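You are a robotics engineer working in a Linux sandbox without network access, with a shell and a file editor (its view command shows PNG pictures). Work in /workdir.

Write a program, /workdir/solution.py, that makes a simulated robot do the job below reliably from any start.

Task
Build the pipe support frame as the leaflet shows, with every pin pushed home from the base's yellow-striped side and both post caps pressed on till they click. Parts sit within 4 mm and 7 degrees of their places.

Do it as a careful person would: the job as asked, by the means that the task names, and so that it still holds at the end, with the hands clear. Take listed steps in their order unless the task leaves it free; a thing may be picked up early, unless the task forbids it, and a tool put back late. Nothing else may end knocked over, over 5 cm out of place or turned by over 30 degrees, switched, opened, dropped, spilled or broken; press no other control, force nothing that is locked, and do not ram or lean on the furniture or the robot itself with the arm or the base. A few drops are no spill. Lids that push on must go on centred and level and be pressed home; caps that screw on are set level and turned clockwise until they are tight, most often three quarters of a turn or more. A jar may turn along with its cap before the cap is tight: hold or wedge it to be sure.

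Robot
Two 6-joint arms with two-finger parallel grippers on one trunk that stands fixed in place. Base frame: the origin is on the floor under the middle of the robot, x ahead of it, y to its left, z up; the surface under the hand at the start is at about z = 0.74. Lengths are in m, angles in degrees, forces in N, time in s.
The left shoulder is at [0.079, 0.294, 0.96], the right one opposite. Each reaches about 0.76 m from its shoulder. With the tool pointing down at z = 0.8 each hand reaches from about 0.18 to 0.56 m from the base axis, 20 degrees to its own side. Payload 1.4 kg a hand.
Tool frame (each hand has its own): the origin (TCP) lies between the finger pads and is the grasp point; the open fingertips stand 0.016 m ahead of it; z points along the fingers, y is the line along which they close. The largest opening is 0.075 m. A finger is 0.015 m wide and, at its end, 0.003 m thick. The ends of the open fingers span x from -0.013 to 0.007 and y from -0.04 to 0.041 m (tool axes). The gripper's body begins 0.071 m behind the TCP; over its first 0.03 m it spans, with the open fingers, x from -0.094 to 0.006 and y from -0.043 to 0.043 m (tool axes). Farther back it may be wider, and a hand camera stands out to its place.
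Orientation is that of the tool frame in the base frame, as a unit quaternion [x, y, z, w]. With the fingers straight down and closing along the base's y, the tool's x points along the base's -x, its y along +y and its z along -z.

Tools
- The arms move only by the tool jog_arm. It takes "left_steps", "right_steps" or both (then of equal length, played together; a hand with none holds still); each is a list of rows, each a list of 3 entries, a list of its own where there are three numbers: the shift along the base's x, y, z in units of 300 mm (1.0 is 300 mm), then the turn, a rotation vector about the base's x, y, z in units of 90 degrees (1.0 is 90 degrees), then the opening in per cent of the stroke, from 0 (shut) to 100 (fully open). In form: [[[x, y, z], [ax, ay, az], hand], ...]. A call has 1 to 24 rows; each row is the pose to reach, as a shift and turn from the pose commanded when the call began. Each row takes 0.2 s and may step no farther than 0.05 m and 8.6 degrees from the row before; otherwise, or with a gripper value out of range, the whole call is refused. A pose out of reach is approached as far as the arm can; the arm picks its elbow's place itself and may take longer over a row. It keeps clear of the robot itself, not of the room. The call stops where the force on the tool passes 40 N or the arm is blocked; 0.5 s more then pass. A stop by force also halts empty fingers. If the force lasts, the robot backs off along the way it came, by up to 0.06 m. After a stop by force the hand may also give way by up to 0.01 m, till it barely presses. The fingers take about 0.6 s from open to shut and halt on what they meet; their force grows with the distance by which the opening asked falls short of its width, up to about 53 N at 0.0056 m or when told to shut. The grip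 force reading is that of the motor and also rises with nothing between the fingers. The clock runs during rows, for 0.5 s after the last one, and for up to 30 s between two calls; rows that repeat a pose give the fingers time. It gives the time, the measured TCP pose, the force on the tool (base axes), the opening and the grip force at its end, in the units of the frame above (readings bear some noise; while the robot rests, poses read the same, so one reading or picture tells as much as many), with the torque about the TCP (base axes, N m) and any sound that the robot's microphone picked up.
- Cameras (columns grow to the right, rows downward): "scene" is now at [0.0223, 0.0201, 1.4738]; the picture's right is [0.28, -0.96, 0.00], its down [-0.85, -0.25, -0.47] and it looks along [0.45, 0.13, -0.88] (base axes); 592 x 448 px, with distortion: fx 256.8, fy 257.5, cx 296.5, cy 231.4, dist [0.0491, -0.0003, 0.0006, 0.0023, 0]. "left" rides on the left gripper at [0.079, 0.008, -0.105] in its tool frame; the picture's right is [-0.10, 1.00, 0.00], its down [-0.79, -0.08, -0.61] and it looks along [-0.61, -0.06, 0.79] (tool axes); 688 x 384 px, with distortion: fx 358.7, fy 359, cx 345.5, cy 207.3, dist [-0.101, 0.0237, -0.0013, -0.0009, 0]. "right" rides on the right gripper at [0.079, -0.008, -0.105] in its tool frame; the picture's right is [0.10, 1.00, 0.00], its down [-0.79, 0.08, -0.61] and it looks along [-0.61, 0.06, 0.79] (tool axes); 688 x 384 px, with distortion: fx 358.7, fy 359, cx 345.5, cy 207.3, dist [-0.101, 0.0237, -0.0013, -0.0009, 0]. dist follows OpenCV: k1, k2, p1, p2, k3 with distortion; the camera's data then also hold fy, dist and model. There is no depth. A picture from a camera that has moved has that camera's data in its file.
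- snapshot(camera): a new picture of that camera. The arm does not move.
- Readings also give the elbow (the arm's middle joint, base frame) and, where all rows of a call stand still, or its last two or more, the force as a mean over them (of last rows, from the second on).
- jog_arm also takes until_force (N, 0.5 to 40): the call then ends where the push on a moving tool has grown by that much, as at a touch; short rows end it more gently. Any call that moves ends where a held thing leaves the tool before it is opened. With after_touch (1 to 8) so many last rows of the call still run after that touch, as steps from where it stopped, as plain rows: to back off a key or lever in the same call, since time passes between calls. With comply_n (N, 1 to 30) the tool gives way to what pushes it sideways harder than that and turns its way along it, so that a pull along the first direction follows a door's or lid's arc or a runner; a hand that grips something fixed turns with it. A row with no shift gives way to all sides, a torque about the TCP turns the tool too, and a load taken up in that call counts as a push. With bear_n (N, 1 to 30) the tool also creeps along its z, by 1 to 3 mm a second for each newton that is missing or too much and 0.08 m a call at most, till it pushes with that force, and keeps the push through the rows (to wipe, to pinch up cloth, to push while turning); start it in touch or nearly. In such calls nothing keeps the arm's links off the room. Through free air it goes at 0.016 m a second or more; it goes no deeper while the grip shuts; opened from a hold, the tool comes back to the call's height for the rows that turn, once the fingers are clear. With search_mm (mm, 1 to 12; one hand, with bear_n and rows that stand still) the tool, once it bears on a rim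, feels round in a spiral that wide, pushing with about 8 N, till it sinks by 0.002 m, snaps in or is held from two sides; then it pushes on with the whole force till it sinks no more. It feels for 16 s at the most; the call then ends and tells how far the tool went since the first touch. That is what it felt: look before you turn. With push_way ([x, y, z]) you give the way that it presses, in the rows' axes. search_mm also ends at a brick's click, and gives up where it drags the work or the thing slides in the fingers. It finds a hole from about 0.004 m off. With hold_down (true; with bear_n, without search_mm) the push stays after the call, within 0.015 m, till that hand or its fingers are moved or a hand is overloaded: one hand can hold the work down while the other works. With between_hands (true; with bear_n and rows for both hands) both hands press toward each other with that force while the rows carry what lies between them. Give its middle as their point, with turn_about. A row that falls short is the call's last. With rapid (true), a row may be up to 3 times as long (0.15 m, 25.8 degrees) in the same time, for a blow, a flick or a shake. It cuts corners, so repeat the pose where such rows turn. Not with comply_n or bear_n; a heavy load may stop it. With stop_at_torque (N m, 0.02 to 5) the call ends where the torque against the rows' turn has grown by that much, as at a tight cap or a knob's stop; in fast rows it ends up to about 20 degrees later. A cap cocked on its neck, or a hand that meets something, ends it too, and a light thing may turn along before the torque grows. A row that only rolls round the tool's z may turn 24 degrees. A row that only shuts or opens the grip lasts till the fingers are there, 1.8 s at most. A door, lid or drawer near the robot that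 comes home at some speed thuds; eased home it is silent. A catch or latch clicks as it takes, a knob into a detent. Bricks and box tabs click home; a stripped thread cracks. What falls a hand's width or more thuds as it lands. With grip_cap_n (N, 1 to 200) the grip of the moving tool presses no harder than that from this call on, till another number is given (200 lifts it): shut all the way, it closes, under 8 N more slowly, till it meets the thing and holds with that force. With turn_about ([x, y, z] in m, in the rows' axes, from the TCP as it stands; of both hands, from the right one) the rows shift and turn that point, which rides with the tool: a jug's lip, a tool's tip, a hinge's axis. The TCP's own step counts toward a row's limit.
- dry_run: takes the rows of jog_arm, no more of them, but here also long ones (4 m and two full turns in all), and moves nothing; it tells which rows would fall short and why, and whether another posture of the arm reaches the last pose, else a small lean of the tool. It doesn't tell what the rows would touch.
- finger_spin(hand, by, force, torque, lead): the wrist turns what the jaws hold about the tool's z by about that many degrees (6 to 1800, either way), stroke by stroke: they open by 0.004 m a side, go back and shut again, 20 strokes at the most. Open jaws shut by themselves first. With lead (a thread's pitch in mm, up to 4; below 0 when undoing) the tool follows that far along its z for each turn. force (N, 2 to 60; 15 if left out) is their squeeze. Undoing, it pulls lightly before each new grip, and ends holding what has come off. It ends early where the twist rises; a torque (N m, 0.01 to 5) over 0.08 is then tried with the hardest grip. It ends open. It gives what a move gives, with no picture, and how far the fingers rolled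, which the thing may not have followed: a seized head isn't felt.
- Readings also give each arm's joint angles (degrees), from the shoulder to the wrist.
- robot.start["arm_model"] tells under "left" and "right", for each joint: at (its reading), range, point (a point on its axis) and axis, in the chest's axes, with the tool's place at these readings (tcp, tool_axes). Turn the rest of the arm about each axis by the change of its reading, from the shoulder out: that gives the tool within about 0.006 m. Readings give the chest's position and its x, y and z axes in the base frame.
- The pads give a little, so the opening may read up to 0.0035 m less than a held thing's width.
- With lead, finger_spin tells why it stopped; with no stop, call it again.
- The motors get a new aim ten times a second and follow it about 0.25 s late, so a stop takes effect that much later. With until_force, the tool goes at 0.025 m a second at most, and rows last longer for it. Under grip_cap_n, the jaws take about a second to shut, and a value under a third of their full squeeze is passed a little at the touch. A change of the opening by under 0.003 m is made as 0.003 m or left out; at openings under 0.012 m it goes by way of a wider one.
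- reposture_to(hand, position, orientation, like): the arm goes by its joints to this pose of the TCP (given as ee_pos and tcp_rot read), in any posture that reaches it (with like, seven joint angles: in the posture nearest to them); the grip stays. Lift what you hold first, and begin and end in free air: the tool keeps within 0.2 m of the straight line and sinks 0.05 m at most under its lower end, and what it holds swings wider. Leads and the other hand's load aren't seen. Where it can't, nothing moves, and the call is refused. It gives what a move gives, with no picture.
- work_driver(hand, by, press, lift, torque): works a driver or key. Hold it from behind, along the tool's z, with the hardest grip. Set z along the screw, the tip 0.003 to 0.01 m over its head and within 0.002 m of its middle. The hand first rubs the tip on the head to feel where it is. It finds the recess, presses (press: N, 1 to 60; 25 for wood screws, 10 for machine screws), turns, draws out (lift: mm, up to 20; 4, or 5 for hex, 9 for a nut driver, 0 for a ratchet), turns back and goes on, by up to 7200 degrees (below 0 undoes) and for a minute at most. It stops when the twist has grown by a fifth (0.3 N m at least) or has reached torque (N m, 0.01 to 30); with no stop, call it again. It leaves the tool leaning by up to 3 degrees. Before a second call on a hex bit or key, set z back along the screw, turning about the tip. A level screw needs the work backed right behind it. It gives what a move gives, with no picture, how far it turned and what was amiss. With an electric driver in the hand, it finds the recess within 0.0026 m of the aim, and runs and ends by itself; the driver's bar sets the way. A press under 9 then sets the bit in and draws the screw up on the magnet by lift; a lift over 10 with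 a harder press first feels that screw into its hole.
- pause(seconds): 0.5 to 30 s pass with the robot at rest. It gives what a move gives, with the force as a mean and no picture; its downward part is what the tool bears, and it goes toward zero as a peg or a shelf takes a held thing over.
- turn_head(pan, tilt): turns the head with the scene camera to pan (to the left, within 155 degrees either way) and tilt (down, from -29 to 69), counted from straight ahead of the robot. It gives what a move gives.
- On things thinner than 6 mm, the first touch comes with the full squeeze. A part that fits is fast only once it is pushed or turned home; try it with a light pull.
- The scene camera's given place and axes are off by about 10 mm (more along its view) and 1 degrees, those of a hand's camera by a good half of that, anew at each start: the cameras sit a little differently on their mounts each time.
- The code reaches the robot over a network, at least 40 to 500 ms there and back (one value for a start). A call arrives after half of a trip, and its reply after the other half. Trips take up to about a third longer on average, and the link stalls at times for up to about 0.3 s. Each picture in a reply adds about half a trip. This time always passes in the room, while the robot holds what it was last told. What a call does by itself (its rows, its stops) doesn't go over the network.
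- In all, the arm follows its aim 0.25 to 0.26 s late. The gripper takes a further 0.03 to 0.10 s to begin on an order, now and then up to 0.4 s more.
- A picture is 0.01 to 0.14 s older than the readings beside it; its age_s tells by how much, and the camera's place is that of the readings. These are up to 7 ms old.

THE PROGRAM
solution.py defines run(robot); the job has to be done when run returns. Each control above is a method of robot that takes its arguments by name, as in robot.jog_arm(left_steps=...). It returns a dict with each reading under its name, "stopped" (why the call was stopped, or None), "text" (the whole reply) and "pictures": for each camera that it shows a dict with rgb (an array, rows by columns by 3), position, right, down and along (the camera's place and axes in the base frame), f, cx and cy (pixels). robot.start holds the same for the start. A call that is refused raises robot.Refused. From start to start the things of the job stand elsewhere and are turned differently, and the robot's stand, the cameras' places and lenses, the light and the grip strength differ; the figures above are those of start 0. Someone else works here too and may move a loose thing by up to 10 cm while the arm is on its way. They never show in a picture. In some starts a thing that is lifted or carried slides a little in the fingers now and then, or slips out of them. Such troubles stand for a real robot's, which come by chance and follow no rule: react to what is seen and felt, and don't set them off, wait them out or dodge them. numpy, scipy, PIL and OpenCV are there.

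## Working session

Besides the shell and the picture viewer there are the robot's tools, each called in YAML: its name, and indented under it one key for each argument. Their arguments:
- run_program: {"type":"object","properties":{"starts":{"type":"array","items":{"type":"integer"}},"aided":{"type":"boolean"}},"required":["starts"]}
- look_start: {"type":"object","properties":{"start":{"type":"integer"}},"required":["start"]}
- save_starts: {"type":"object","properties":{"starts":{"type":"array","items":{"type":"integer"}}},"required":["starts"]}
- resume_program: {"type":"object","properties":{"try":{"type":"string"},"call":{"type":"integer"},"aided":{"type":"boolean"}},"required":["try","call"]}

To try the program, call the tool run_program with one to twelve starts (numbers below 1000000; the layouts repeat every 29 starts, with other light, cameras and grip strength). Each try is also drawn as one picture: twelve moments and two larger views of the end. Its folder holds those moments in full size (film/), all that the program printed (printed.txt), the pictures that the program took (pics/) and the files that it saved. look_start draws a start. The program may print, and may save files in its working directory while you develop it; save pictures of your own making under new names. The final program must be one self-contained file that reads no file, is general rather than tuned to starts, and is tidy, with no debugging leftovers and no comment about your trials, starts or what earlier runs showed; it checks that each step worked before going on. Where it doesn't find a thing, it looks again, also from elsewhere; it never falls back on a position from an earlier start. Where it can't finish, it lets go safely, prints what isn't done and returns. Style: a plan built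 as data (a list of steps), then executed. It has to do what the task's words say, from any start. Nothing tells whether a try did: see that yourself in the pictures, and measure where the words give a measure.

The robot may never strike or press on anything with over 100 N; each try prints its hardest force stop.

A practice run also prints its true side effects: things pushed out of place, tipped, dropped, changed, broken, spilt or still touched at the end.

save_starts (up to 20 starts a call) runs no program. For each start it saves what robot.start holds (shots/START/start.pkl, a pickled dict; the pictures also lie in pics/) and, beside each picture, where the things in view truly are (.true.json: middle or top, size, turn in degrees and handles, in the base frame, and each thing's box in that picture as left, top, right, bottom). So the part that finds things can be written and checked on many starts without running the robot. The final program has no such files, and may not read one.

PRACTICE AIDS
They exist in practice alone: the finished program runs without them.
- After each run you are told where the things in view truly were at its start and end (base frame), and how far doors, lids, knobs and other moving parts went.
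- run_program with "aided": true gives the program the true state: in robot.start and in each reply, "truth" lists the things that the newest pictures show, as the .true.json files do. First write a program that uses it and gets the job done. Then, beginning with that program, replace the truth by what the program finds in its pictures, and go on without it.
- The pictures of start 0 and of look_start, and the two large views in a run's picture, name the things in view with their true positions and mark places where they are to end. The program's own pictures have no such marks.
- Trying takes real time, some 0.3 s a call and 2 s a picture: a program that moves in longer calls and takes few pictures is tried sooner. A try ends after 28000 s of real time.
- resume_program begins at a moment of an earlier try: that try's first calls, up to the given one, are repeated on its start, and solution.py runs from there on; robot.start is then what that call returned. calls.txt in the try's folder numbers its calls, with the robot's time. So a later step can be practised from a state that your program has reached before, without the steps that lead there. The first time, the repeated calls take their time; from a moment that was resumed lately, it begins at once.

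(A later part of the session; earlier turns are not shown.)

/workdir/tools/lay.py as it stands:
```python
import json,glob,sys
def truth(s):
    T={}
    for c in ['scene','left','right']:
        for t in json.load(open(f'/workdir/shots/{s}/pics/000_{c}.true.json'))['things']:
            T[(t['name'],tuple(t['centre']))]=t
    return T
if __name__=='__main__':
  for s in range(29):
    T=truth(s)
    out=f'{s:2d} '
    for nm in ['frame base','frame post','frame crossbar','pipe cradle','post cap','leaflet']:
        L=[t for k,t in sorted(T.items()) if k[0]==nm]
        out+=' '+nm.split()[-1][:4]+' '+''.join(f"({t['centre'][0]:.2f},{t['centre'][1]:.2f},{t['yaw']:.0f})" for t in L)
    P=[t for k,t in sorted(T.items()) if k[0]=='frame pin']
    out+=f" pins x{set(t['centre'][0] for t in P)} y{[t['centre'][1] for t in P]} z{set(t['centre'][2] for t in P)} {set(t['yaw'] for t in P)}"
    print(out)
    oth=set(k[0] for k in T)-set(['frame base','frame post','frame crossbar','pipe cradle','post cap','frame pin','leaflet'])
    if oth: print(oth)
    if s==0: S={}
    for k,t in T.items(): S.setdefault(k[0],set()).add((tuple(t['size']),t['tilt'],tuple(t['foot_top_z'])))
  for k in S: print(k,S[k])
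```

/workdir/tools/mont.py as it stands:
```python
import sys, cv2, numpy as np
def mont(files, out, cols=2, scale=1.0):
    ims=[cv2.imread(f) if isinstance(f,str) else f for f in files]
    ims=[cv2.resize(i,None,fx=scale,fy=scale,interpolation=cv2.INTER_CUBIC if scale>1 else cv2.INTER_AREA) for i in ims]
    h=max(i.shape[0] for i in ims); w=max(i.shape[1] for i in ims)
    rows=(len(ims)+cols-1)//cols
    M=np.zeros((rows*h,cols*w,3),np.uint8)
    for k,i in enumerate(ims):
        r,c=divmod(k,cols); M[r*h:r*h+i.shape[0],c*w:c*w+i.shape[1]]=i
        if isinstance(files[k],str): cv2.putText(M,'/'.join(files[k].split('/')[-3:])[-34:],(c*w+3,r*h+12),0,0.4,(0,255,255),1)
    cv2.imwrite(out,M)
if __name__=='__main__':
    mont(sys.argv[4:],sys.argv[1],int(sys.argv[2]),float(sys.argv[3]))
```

View /workdir/view/a.png

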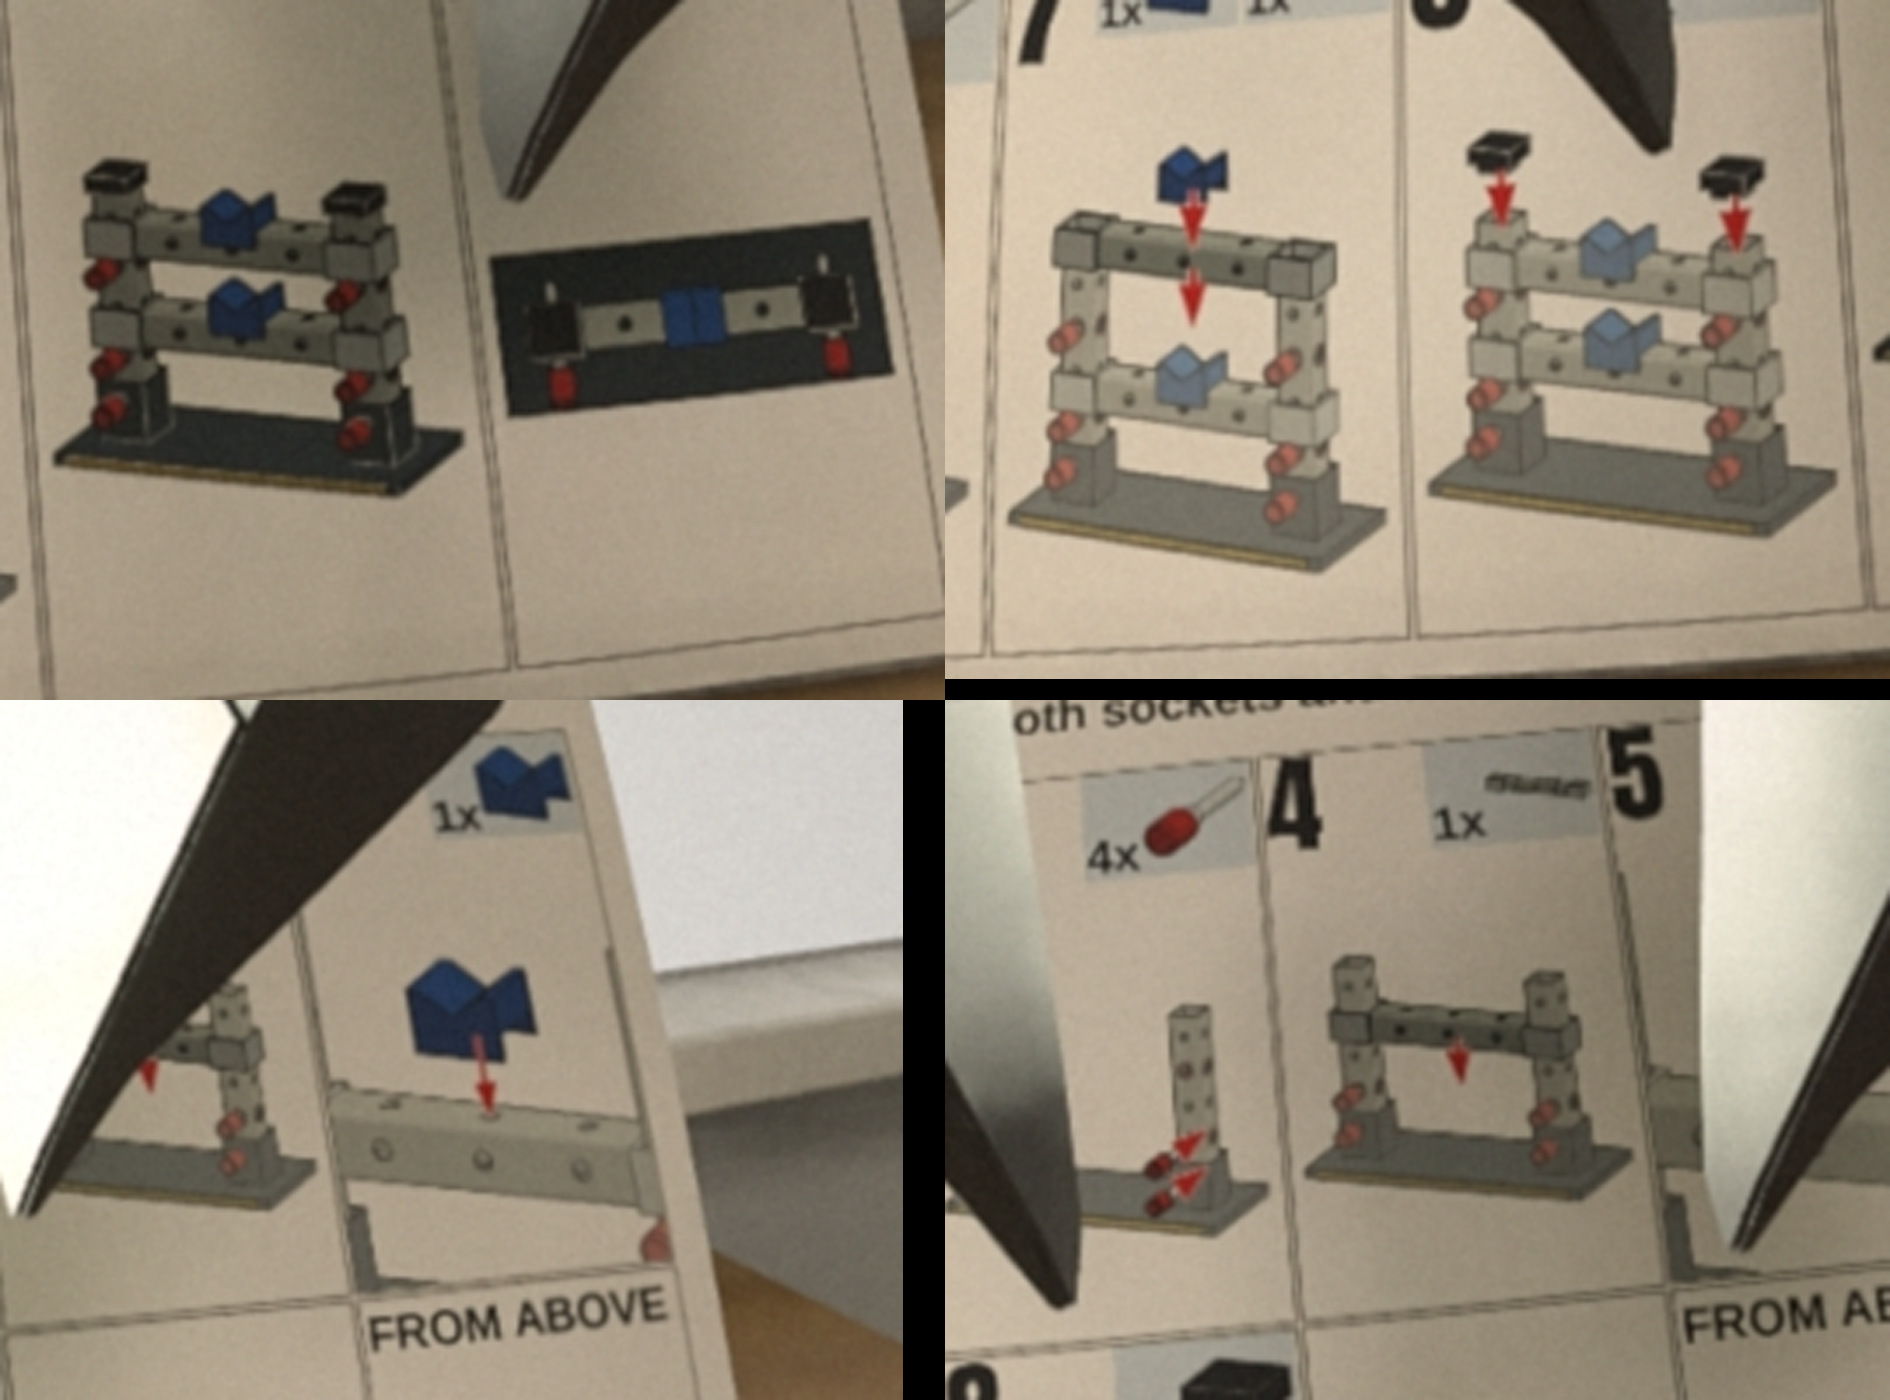

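```bash
cd /workdir
python3 - <<'E'
import pickle,numpy as np
from scipy.spatial.transform import Rotation as Rot
np.set_printoptions(precision=4,suppress=True)
for s in (0,1,7):
  d=pickle.load(open(f'/workdir/shots/{s}/start.pkl','rb'))
  for h in ('left','right'):
    m=d['arm_model'][h]; P=np.array(m['point']); A=np.array(m['axis']); tcp=np.array(m['tcp']); R=np.array(m['tool_axes']).T
    # to reference readings
    ref=np.array([0,0,0,90,0,90,0]); dq=np.radians(ref-np.array(m['at']))
    for j in range(6,-1,-1):
        if j==2: continue
        Q=Rot.from_rotvec(A[j]/np.linalg.norm(A[j])*dq[j]).as_matrix()
        for k in range(j+1,7): P[k]=P[j]+Q@(P[k]-P[j]); A[k]=Q@A[k]
        tcp=P[j]+Q@(tcp-P[j]); R=Q@R
    print(s,h); 
    if s==0: print(np.c_[P,A]); 
    print(tcp,R.ravel())
E
```

```text
0 left
[[ 0.06    0.3    -0.0409  0.      0.     -1.    ]
 [ 0.08    0.3    -0.      0.0001  1.      0.    ]
 [ 0.08    0.3    -0.      0.      0.      0.    ]
 [ 0.08    0.3     0.264   0.0001  1.     -0.    ]
 [ 0.325   0.2999  0.324   0.0001  1.     -0.    ]
 [ 0.399   0.3     0.3634  0.      0.0001  1.    ]
 [ 0.4343  0.2999  0.3239 -1.      0.0001  0.0001]]
[0.5653 0.3    0.28  ] [-0.0001  0.0001  1.      0.      1.     -0.0001 -1.      0.     -0.0001]
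0 right
[[ 0.06   -0.3    -0.0409  0.      0.      1.    ]
 [ 0.08   -0.3    -0.      0.0001  1.      0.    ]
 [ 0.08   -0.3    -0.      0.      0.      0.    ]
 [ 0.08   -0.3     0.264   0.0001  1.      0.    ]
 [ 0.325  -0.3     0.3241  0.0001  1.      0.    ]
 [ 0.399  -0.3     0.3636  0.0001 -0.     -1.0001]
 [ 0.4343 -0.3     0.3241  1.      0.      0.0001]]
[ 0.5654 -0.3     0.2801] [ 0.0001 -0.      1.     -0.0001  1.      0.     -1.     -0.0001  0.0001]
1 left
[0.5653 0.3    0.28  ] [-0.      0.0001  1.     -0.0001  1.     -0.0001 -1.     -0.0001 -0.    ]
1 right
[ 0.5653 -0.3     0.2799] [-0.     -0.0001  1.     -0.0001  1.      0.0001 -1.     -0.0001 -0.    ]
7 left
[0.5653 0.2999 0.2799] [-0.0001  0.      1.      0.      1.     -0.     -1.      0.     -0.0001]
7 right
[ 0.5653 -0.2999  0.28  ] [-0.     -0.0001  1.      0.0001  1.      0.0001 -1.      0.0001 -0.    ]
```

```bash
cd /workdir; cat > tools/kin.py <<'E'
import numpy as np
from scipy.spatial.transform import Rotation as Rot
def rot(v): return Rot.from_rotvec(v).as_matrix()
def rv(v): return Rot.from_rotvec(np.radians(v)).as_matrix()
def T(R=np.eye(3),p=(0,0,0)):
    M=np.eye(4); M[:3,:3]=R; M[:3,3]=p; return M
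def inv(M): return T(M[:3,:3].T,-M[:3,:3].T@M[:3,3])
LO=np.array([-148,-88,2,-88,2,-118.]); HI=np.array([173,118,175,88,178,118.])
def frames(h,q):
    "q: six joint readings; returns list of (point, axis) and tool pose"
    s=1 if h=='left' else -1
    P=np.array([[.06,.3*s,.96],[.08,.3*s,.96],[.08,.3*s,1.224],[.325,.3*s,1.284],[.399,.3*s,1.284],[.399,.3*s,1.284]])
    A=np.array([[0,0,-s],[0,1,0],[0,1,0],[0,1,0],[0,0,s],[-s,0,0.]])
    M=T(np.array([[0,0,1],[0,1,0],[-1,0,0.]]),[.5653,.3*s,1.24])
    d=np.radians(np.asarray(q)-[0,0,90,0,90,0]); C=np.eye(4); out=[]
    for j in range(6):
        out.append((C[:3,:3]@P[j]+C[:3,3],C[:3,:3]@A[j]))
        Q=rot(A[j]*d[j]); C=C@T(Q,P[j]-Q@P[j])
    return out,C@M
def fk(h,q): return frames(h,q)[1]
def ik(h,M):
    s=1 if h=='left' else -1
    R=M[:3,:3]; z=R[:,2]; W=M[:3,3]-.1663*z-.044*R[:,0]
    d=W-[.06,.3*s,.96]; a=np.arctan2(d[1],d[0]); e=np.array([np.cos(a),np.sin(a),0]); n=np.array([-e[1],e[0],0])
    pitch=np.arctan2(-z[2],z@e); side=np.arcsin(np.clip(z@n,-1,1))
    r=np.hypot(d[0],d[1])-.02-.074*np.cos(pitch); v=d[2]+.074*np.sin(pitch)
    L1,L2,b=.264,np.hypot(.245,.06),np.arctan2(.06,.245)
    c=(r*r+v*v-L1*L1-L2*L2)/(2*L1*L2)
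    if abs(c)>1: return None
    g=np.arccos(c); q2=np.arctan2(r,v)-np.arctan2(L2*np.sin(g),L1+L2*np.cos(g)); q3=g+b
    q4=pitch-q2-(q3-np.pi/2)
    k=np.sin(pitch)*e+np.cos(pitch)*np.array([0,0,1.]); x0=-k; y0=np.cross(z,x0)
    roll=np.arctan2(R[:,0]@y0,R[:,0]@x0)
    return np.degrees([-s*a,q2,q3,q4,np.pi/2+s*side,-s*roll])
def margin(h,M):
    q=ik(h,M)
    if q is None: return -99
    lo=LO.copy(); lo[2]=20
    return min((q-lo).min(),(HI-q).min())
def q6(r,h): return np.delete(np.array(r[h+'_joint angles'],float),2)
def pose(r,h): return T(Rot.from_quat(r[h+'_tcp_rot']).as_matrix(),r[h+'_ee_pos'])
def diff(A,B): return np.r_[(A[:3,3]-B[:3,3])*1000,Rot.from_matrix(A[:3,:3]@B[:3,:3].T).as_rotvec(degrees=True)]
E
python3 - <<'E'
import sys; sys.path.insert(0,'/workdir/tools')
from kin import *
import pickle
np.set_printoptions(precision=2,suppress=True,linewidth=150)
L=pickle.load(open('/workdir/runs/004_start0/log.pkl','rb'))
for tag,r in L:
    if tag!='go': continue
    for h in ('left','right'):
        if h=='right' and r['time_s']>6: continue
        q=q6(r,h); print(h,diff(fk(h,q),pose(r,h)),ik(h,pose(r,h))-q, [v for k,v in r.items() if 'out of reach' in k])
print(L[4][1]['pictures']['scene'].keys(), L[4][1]['taken'])
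E
```

```text
left [-0.31  0.18 -0.15  0.04  0.14  0.  ] [ 0.01 -0.05  0.   -0.08 -0.07  0.01] ['row 6 (row 6: joint 4 at its end (1 is at the shoulder); short by 0.039 m and 0.0 degrees)']
right [ 0.33 -0.19 -0.1  -0.01 -0.05 -0.03] [ 0.04  0.01 -0.02  0.05 -0.05  0.01] ['row 6 (row 6: joint 4 at its end (1 is at the shoulder); short by 0.039 m and 0.0 degrees)']
left [-0.41  0.18 -0.25  0.04  0.14  0.  ] [ 0.01 -0.03 -0.05 -0.05 -0.07  0.01] ['row 2 (row 2: joint 4 at its end (1 is at the shoulder); short by 0.023 m and 0.0 degrees)']
right [-0.01  0.23  0.09  0.01  0.03 -0.03] [-0.02 -0.05  0.08 -0.04  0.02 -0.05] ['row 2 (row 2: joint 4 at its end (1 is at the shoulder); short by 0.023 m and 0.0 degrees)']
left [-0.09  0.35  0.12  0.06  0.05  0.  ] [ 0.03 -0.03  0.05 -0.05 -0.07  0.03] []
right [-0.04  0.25  0.01  0.03  0.02 -0.01] [-0.03  0.   -0.   -0.03  0.02 -0.05] []
left [-0.11  0.36 -0.56  0.03  0.14  0.02] [ 0.06 -0.05 -0.01 -0.07  0.06  0.01] []
left [ 0.13 -0.16  0.37  0.   -0.05 -0.  ] [-0.02 -0.    0.07 -0.02 -0.03 -0.  ] []
left [ 0.33  0.38  0.52 -0.09 -0.11  0.06] [ 0.06  0.17 -0.21  0.19  0.   -0.  ] []
left [ 0.09  0.22 -0.54  0.04  0.    0.13] [ 0.    0.44 -1.01  0.51 -0.09 -0.1 ] ["row 2 (row 2: the arm can't take that pose from this posture; short by 0.01 m and 0.0 degrees)"]
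left [ 0.14  0.34 -0.29 -0.02  0.03  0.02] [ 0.05 -0.03 -0.    0.01  0.04  0.01] []
left [-0.16 -0.21 -0.1   0.05 -0.01 -0.  ] [-0.05  0.01 -0.04  0.02 -0.06 -0.01] []
left [0.25 0.35 0.08 0.08 0.07 0.09] [ 0.03 -0.35  0.72 -0.49 -0.06 -0.04] []
left [-0.18 -0.48  0.49 -0.1  -0.03 -0.04] [-0.03  0.03  0.04  0.    0.06 -0.02] ["row 1 (row 1: the arm can't take that pose from this posture; short by 0.007 m and 0.0 degrees)"]
left [ 0.15  0.12  0.12  0.09  0.04 -0.03] [ 0.01 -0.11  0.26 -0.22 -0.02  0.06] []
left [ 0.   -0.56 -0.02 -0.03 -0.   -0.06] [-0.04 -0.04  0.06 -0.    0.03  0.  ] []
left [ 0.02  0.01  0.43 -0.15  0.06  0.  ] [ 0.06  0.01  0.09 -0.12  0.16 -0.05] []
left [ 0.33 -0.39  0.44 -0.05 -0.1  -0.02] [-0.03  0.03  0.02  0.07  0.03 -0.03] []
dict_keys(['position', 'right', 'down', 'along', 'f', 'cx', 'cy', 'fy', 'dist', 'model', 'age_s', 'rgb']) 
```

```bash
cd /workdir; cat > tools/explib.py <<'E'
import pickle, time
DOWN=Rot.from_quat([0,1,0,0]).as_matrix()
def tool(yaw,pitch,roll=0): return rv([0,0,yaw])@rv([0,-pitch,0])@DOWN@rv([0,0,roll])
def campose(p): return T(np.c_[p['right'],p['down'],p['along']],p['position'])
class X:
    def __init__(s,robot):
        s.r=robot; s.last=robot.start; s.log=[]
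        s.cmd={h:pose(s.last,h) for h in('left','right')}
        s.g={'left':100,'right':100}
        s.mount={h:inv(s.cmd[h])@campose(robot.start['pictures'][h]) for h in s.cmd if h in robot.start.get('pictures',{})}
    def keep(s,tag,r):
        if 'left_ee_pos' in r: s.last=r
        s.log.append((tag,r,s.last)); 
        return r
    def save(s): pickle.dump(s.log,open('log.pkl','wb'))
    def go(s,h,p,R=None,g=None,step=0.04,ang=8,hold=1,quiet=False,**kw):
        p0,R0=s.cmd[h][:3,3],s.cmd[h][:3,:3]; p=np.array(p,float); R=R0 if R is None else R
        if g is not None: s.g[h]=g
        w=Rot.from_matrix(R@R0.T).as_rotvec(degrees=True)
        n=int(max(1,np.ceil(np.linalg.norm(p-p0)/step),np.ceil(np.linalg.norm(w)/ang)))
        k0=0
        while k0<n:
            k1=min(n,k0+24-hold)
            rows=[[list((p-p0)*(k-k0)/n/0.3),list(w*(k-k0)/n/90),s.g[h]] for k in range(k0+1,k1+1)]
            if k1==n: rows+= [rows[-1]]*hold
            r=s.keep('go',s.r.jog_arm(**{h+'_steps':rows},**kw)); k0=k1
            if r['stopped']: print('STOP',r['stopped']); break
        s.cmd[h]=T(R,p)
        ex=[(k,v) for k,v in r.items() if not any(k.endswith(e) for e in('ee_pos','tcp_rot','wrist_force','ft_torque','_width','gripper_force','angles','elbow','position','axes','tilt','text','stopped','time_s','truth','pictures',"z of"))]
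        if not quiet or ex: print(h[0],r['time_s'],p.round(4),'err',diff(pose(r,h),s.cmd[h]).round(1),'F',r[h+'_wrist_force'],'w',r[h+'_width'],r[h+'_gripper_force'],ex or '')
        if any('out of reach' in k for k in r) or r['stopped']: s.cmd[h]=pose(r,h)
        return r
    def goto(s,h,M,**kw): return s.go(h,M[:3,3],M[:3,:3],**kw)
    def snap(s,c,tag='snap'): return s.keep(tag,s.r.snapshot(camera=c))
    def viewpose(s,h,t,yaw,pitch,D,v=-0.2,u=0,roll=0):
        R=tool(yaw,pitch,roll); d=np.array([u,v,1.]); d*=D/np.linalg.norm(d)
        q=(s.mount[h]@np.r_[d,1])[:3]
        return T(R,np.array(t)-R@q)
    def view(s,h,t,yaw,pitch,D,v=-0.2,u=0,tag='snap',roll=0):
        M=s.viewpose(h,t,yaw,pitch,D,v,u,roll)
        if margin(h,M)<2: print('skip',tag,yaw,pitch,D,ik(h,M)); return
        s.goto(h,M,quiet=True); s.snap(h,tag)
    def things(s,name): return [t for t in s.r.start['truth'] if t['name']==name]
    def rep(s,tag=''):
        print(tag,[(t['name'][-6:],t['centre'],t['yaw'],t['tilt']) for t in s.last.get('truth',[])])
E
cat > tools/mk.sh <<'E'
#!/bin/bash
cat /workdir/tools/kin.py /workdir/tools/explib.py - > /workdir/solution.py
E
chmod +x tools/mk.sh
tools/mk.sh <<'E'
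def run(robot):
    x=X(robot)
    x.go('right',[0.25,-0.30,1.0])
    b=[0.36,-0.01,0.76]
    L=[t for t in x.things('frame base')][0]; b=np.array(L['centre']); a=np.radians(L['yaw']); ex=np.array([np.cos(a),np.sin(a),0])
    s1=b-0.1*ex; s2=b+0.1*ex
    x.view('left',b,-17,-10,0.33,tag='base')
    x.view('left',b,-17,0,0.28,tag='base')
    x.view('left',b,-17,15,0.26,tag='base')
    x.view('left',s1,-17,25,0.19,v=-0.1,tag='sock')
    x.view('left',s1,-40,25,0.19,v=-0.1,tag='sock')
    x.view('left',s1,-17,-15,0.18,tag='sock')
    x.view('left',s1,-70,0,0.18,tag='sock')
    x.go('left',[0.33,0.2,0.93],tool(0,0))
    pin=[0.338,0.28,0.763]
    x.view('left',pin,0,-10,0.22,tag='pin')
    x.view('left',pin,0,-20,0.17,tag='pin')
    x.view('left',pin,-70,10,0.18,tag='pin')
    x.view('left',pin,-80,30,0.18,tag='pin')
    x.go('left',[0.33,0.28,0.88],tool(0,0))
    x.view('left',pin,70,10,0.18,tag='pin')
    bar=[0.22,0.29,0.755]
    x.view('left',bar,10,-15,0.28,tag='bar')
    x.view('left',bar,10,-15,0.20,tag='bar')
    x.view('left',bar,-80,0,0.22,tag='bar')
    x.view('left',[0.24,0.19,0.755],-30,0,0.18,tag='bar')
    x.go('left',[0.33,0.35,0.88],tool(0,0))
    cap=[0.32,0.40,0.751]
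    x.view('left',cap,10,0,0.17,tag='cap')
    x.view('left',cap,40,25,0.17,v=-0.1,tag='cap')
    cr=[0.43,0.47,0.755]
    x.view('left',cr,19,-20,0.17,tag='cradle')
    x.view('left',cr,19,25,0.17,v=-0.1,tag='cradle')
    x.view('left',cr,64,20,0.17,v=-0.1,tag='cradle')
    x.view('left',cr,109,20,0.17,v=-0.1,tag='cradle')
    x.go('left',[0.40,0.35,0.88],tool(0,0))
    x.view('left',[0.46,0.23,0.76],-20,0,0.18,tag='holder')
    post=np.array([0.63,0.23,0.835])
    x.go('left',[0.45,0.25,0.92],tool(-10,30))
    x.view('left',post,-10,40,0.30,v=-0.05,tag='post')
    x.view('left',post,21,50,0.25,v=-0.0,tag='post')
    x.view('left',post+[0,0,0.05],21,50,0.19,v=-0.05,tag='post')
    x.view('left',post-[0,0,0.03],21,40,0.19,v=-0.05,tag='post')
    x.view('left',post+[0,0,0.09],0,25,0.19,tag='post')
    x.go('left',[0.40,0.35,0.95],tool(0,0))
    for g in (100,60,40,20,0):
        x.go('left',[0.40,0.35,0.95],g=g,hold=4); x.snap('left','fing')
    x.save()
E
```

```text
(no output)
```

run_program:
  starts: [8]
  aided: true

```text
start 8: the program ran to its end; ended at 94 s after 67 calls; force stops 0; side effects: none; picture: runs/005_start8/film.png
truly, at the start (base frame, m): frame base middle [0.357, -0.011, 0.768], turned -107.0 degrees; frame post middle [0.629, 0.226, 0.835], turned -159.0 degrees; frame pin middle [0.338, 0.332, 0.763], turned -90.0 degrees; frame pin middle [0.338, 0.28, 0.763], turned -90.0 degrees; frame pin middle [0.338, 0.228, 0.763], turned -90.0 degrees; frame crossbar middle [0.22, 0.294, 0.755], turned -79.0 degrees; pipe cradle middle [0.426, 0.465, 0.755], turned -161.0 degrees; frame post middle [0.581, -0.376, 0.835], turned 105.0 degrees; frame pin middle [0.338, -0.268, 0.763], turned -90.0 degrees; frame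 pin middle [0.338, -0.32, 0.763], turned -90.0 degrees; frame pin middle [0.338, -0.372, 0.763], turned -90.0 degrees; frame crossbar middle [0.218, -0.312, 0.755], turned -79.0 degrees; pipe cradle middle [0.481, -0.419, 0.755], turned -145.0 degrees; post cap middle [0.317, 0.396, 0.751], turned -83.0 degrees; post cap middle [0.46, -0.336, 0.751], turned 93.0 degrees; leaflet middle [0.633, -0.121, 0.873], turned -89.0 degrees
truly, at the end (base frame, m): frame base middle [0.357, -0.011, 0.768], turned -107.0 degrees; frame post middle [0.629, 0.226, 0.835], turned -159.0 degrees; frame pin middle [0.338, 0.332, 0.763], turned -90.0 degrees; frame pin middle [0.338, 0.28, 0.763], turned -90.0 degrees; frame pin middle [0.338, 0.228, 0.763], turned -90.0 degrees; frame crossbar middle [0.22, 0.294, 0.755], turned -79.0 degrees; pipe cradle middle [0.426, 0.465, 0.755], turned -161.0 degrees; frame post middle [0.581, -0.376, 0.835], turned 105.0 degrees; frame pin middle [0.338, -0.268, 0.763], turned -90.0 degrees; frame pin middle [0.338, -0.32, 0.763], turned -90.0 degrees; frame pin middle [0.338, -0.372, 0.763], turned -90.0 degrees; frame crossbar middle [0.218, -0.312, 0.755], turned -79.0 degrees; pipe cradle middle [0.481, -0.419, 0.755], turned -145.0 degrees; post cap middle [0.317, 0.396, 0.751], turned -83.0 degrees; post cap middle [0.46, -0.336, 0.751], turned 93.0 degrees; lock bolt middle [0.328, 0.544, 0.772], turned -90.0 degrees
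r 2.1 [ 0.25 -0.3   1.  ] err [ 0.5 -1.  -1.  -0.5  0.1 -0.2] F [1.7, 0.3, 0.8] w 0.075 0.0 
skip base -17 -10 0.33 [ 43.12154349  53.84390749  31.37946254 103.77287788  85.615272
  25.77643497]
l 19.5 [0.33 0.2  0.93] err [ 0.7  0.1 -0.9  0.1 -0.1 -0.3] F [1.8, -0.7, -0.9] w 0.075 0.1 
l 32.4 [0.33 0.28 0.88] err [ 1.1  0.  -0.3 -0.3 -0.3  0. ] F [2.6, 1.2, -0.7] w 0.075 0.1 
l 49.9 [0.33 0.35 0.88] err [ 1.9  0.1 -1.8  0.2 -0.2  0. ] F [-1.6, -0.4, 0.0] w 0.075 0.0 
skip cradle 19 -20 0.17 None
l 66.3 [0.4  0.35 0.88] err [-0.7  0.6 -0.1  0.2 -0.2  0.5] F [2.1, 0.7, -0.8] w 0.075 0.0 
l 70.5 [0.45 0.25 0.92] err [-1.3 -0.7  1.1  0.2  0.2 -0. ] F [2.6, -0.9, 0.4] w 0.075 0.1 
skip post 0 25 0.19 None
l 81.4 [0.4  0.35 0.95] err [-0.8  0.8  1.9  0.2  0.1  0.1] F [-2.6, -0.5, -0.5] w 0.075 0.0 
l 83.3 [0.4  0.35 0.95] err [-0.7  0.8  1.9  0.2  0.1  0.1] F [-2.3, -0.5, 0.1] w 0.075 0.0 [('left_mean force', [-2.14, -0.33, -0.91]), ('right_mean force', [0.11, -0.13, 0.0])]
l 86.0 [0.4  0.35 0.95] err [-0.5  0.5  2.   0.2  0.1  0.1] F [-2.8, 1.5, -0.8] w 0.045 0.1 [('left_mean force', [-1.26, -0.09, -0.51]), ('right_mean force', [-0.03, -0.15, 0.0])]
l 88.5 [0.4  0.35 0.95] err [-0.5  0.8  2.  -0.1  0.   0.2] F [-1.4, -0.4, -0.4] w 0.03 0.1 [('left_mean force', [-2.29, -0.88, -1.22]), ('right_mean force', [0.31, -0.24, -0.02])]
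l 91.0 [0.4  0.35 0.95] err [-0.5  0.8  2.  -0.1  0.   0.1] F [0.6, -0.7, -0.8] w 0.015 0.1 [('left_mean force', [0.21, -0.25, 0.06]), ('right_mean force', [0.21, -0.33, -0.07])]
l 93.5 [0.4  0.35 0.95] err [-0.5  0.8  2.  -0.1  0.   0.1] F [0.4, 0.1, 0.6] w 0.0 45.4 [('left_mean force', [0.49, 0.02, 0.19]), ('right_mean force', [0.15, 0.0, 0.01])]
```

```bash
cd /workdir; cat > tools/lg.py <<'E'
import pickle,sys,cv2,glob
sys.path.insert(0,'/workdir/tools')
from mont import mont
from kin import *
def campose(p): return T(np.c_[p['right'],p['down'],p['along']],p['position'])
def load(run): return pickle.load(open(glob.glob(f'/workdir/runs/{run:03d}_*/log.pkl')[0],'rb'))
def pics(run,tags=None):
    out=[]
    for tag,r,last in load(run):
        if r.get('pictures') and (tags is None or tag in tags):
            for c,p in r['pictures'].items(): out.append((tag,c,p,last,r.get('truth')))
    return out
def bgr(p): return p['rgb'][:,:,::-1].copy()
if __name__=='__main__':
    P=pics(int(sys.argv[1]),sys.argv[4:] or None)
    mont([bgr(p[2])[::-1,::-1].copy() if p[1]!='scene' else bgr(p[2]) for p in P],'/workdir/view/a.png',int(sys.argv[2]),float(sys.argv[3]))
E
python3 tools/lg.py 5 2 1.4 base sock; cp view/a.png view/b.png;  python3 tools/lg.py 5 3 1 pin bar
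```

```text
(no output)
```

View /workdir/view/b.png

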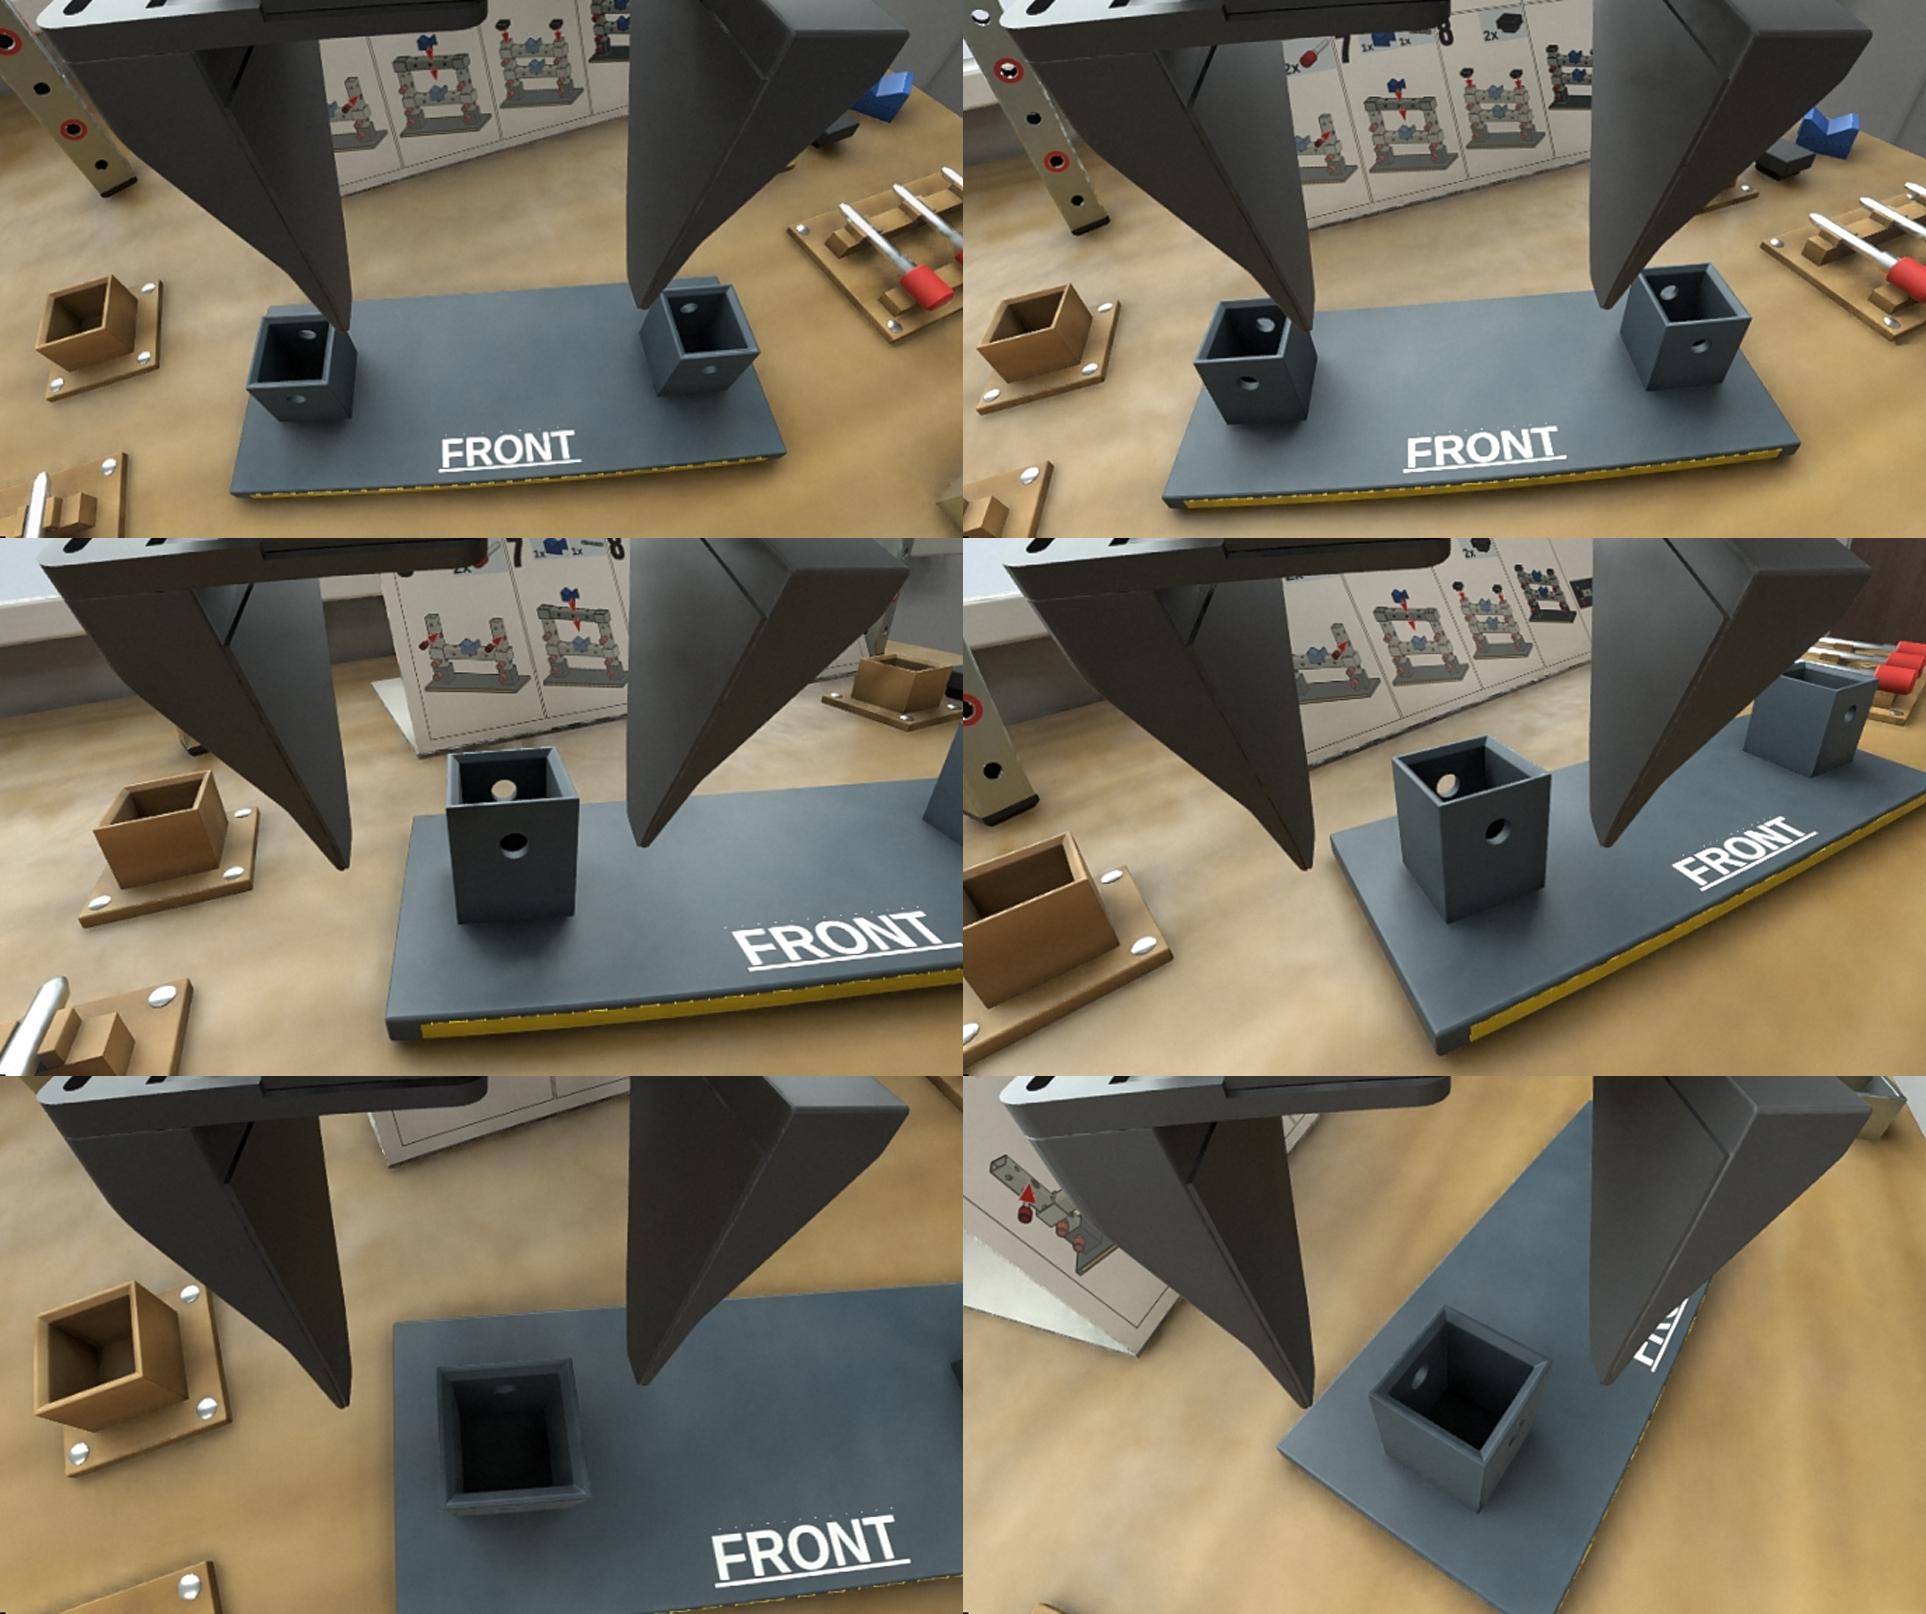

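View /workdir/view/a.png

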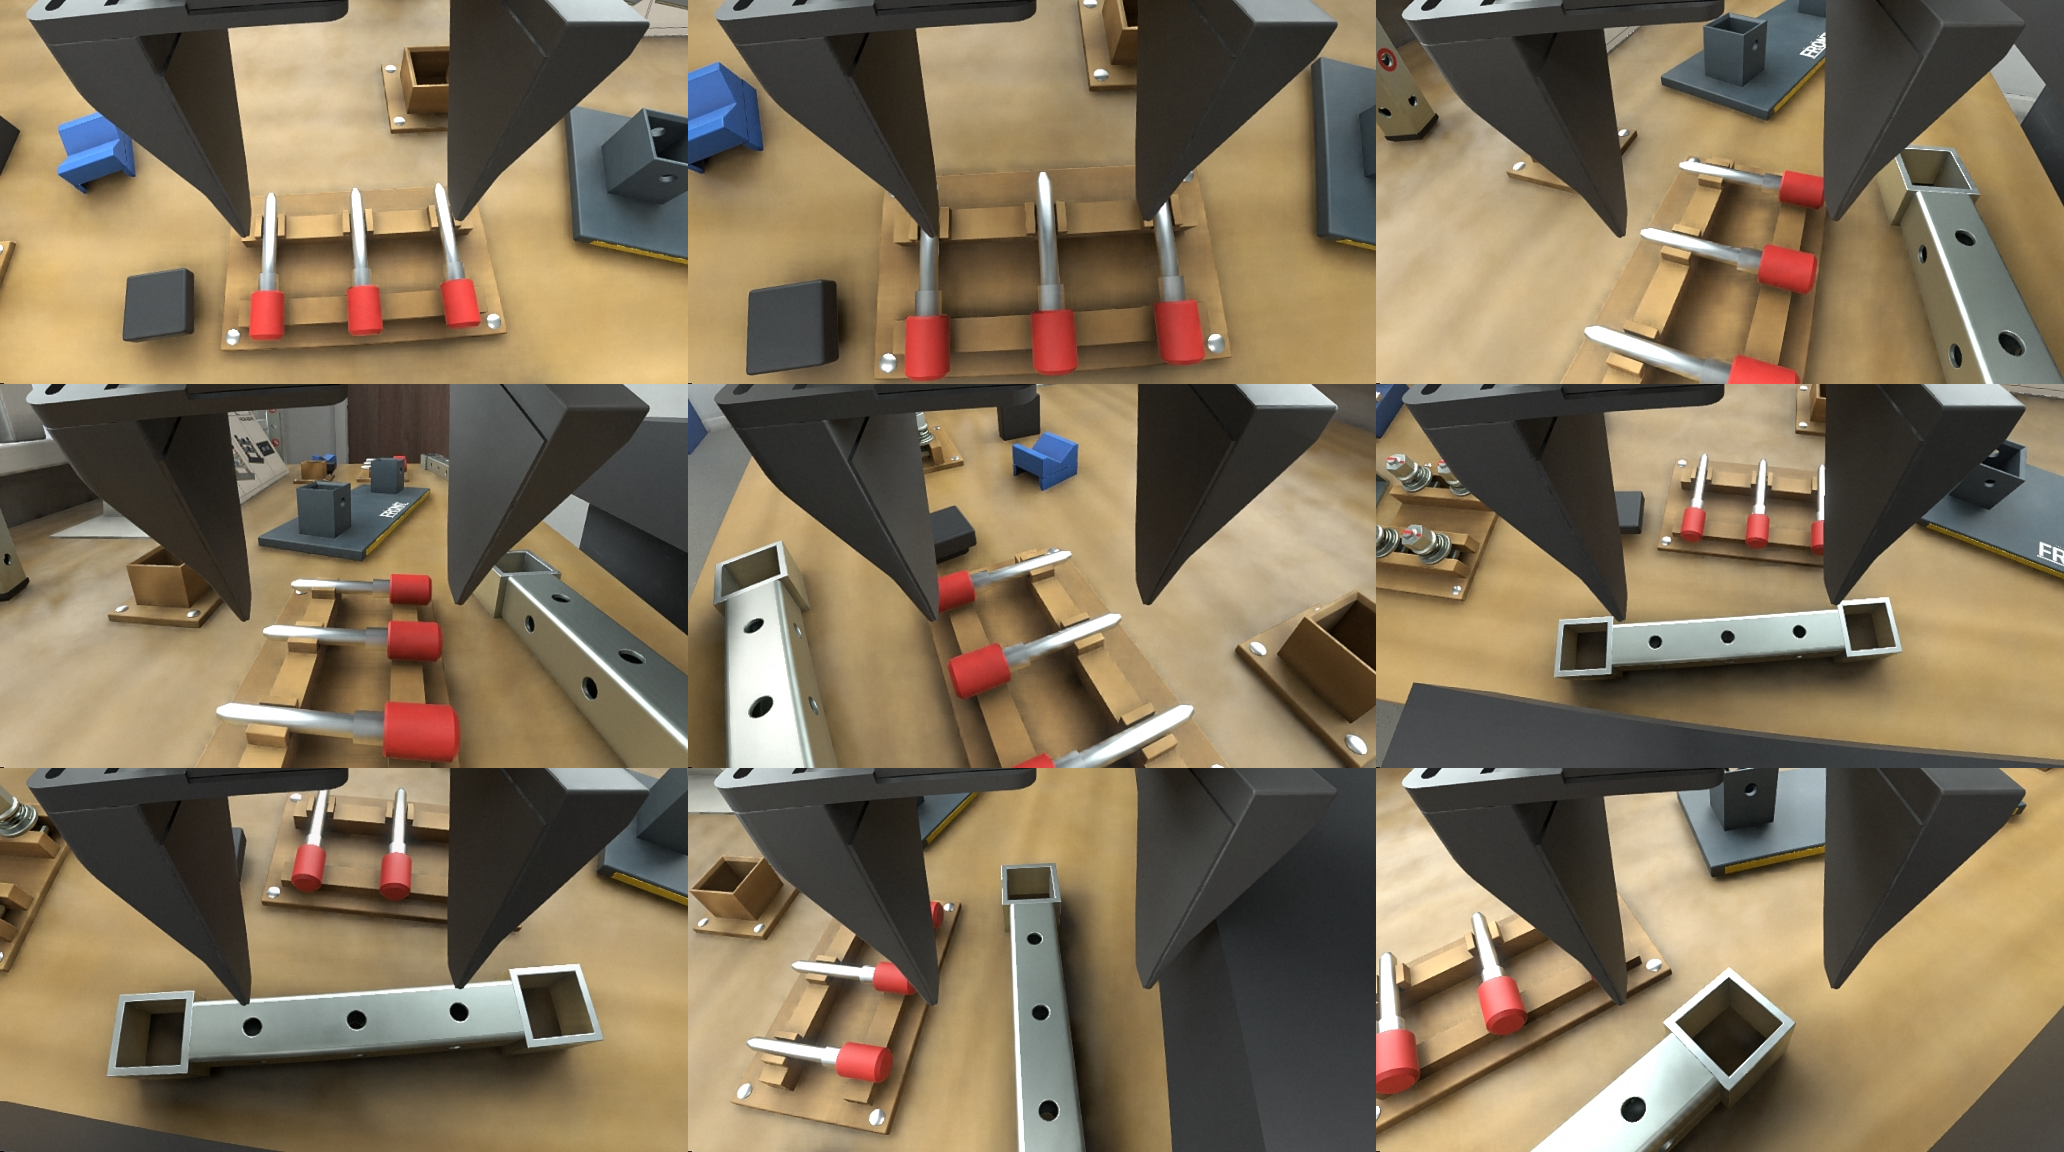

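```bash
cd /workdir; python3 tools/lg.py 5 3 1 cap cradle post fing
```

```text
(no output)
```

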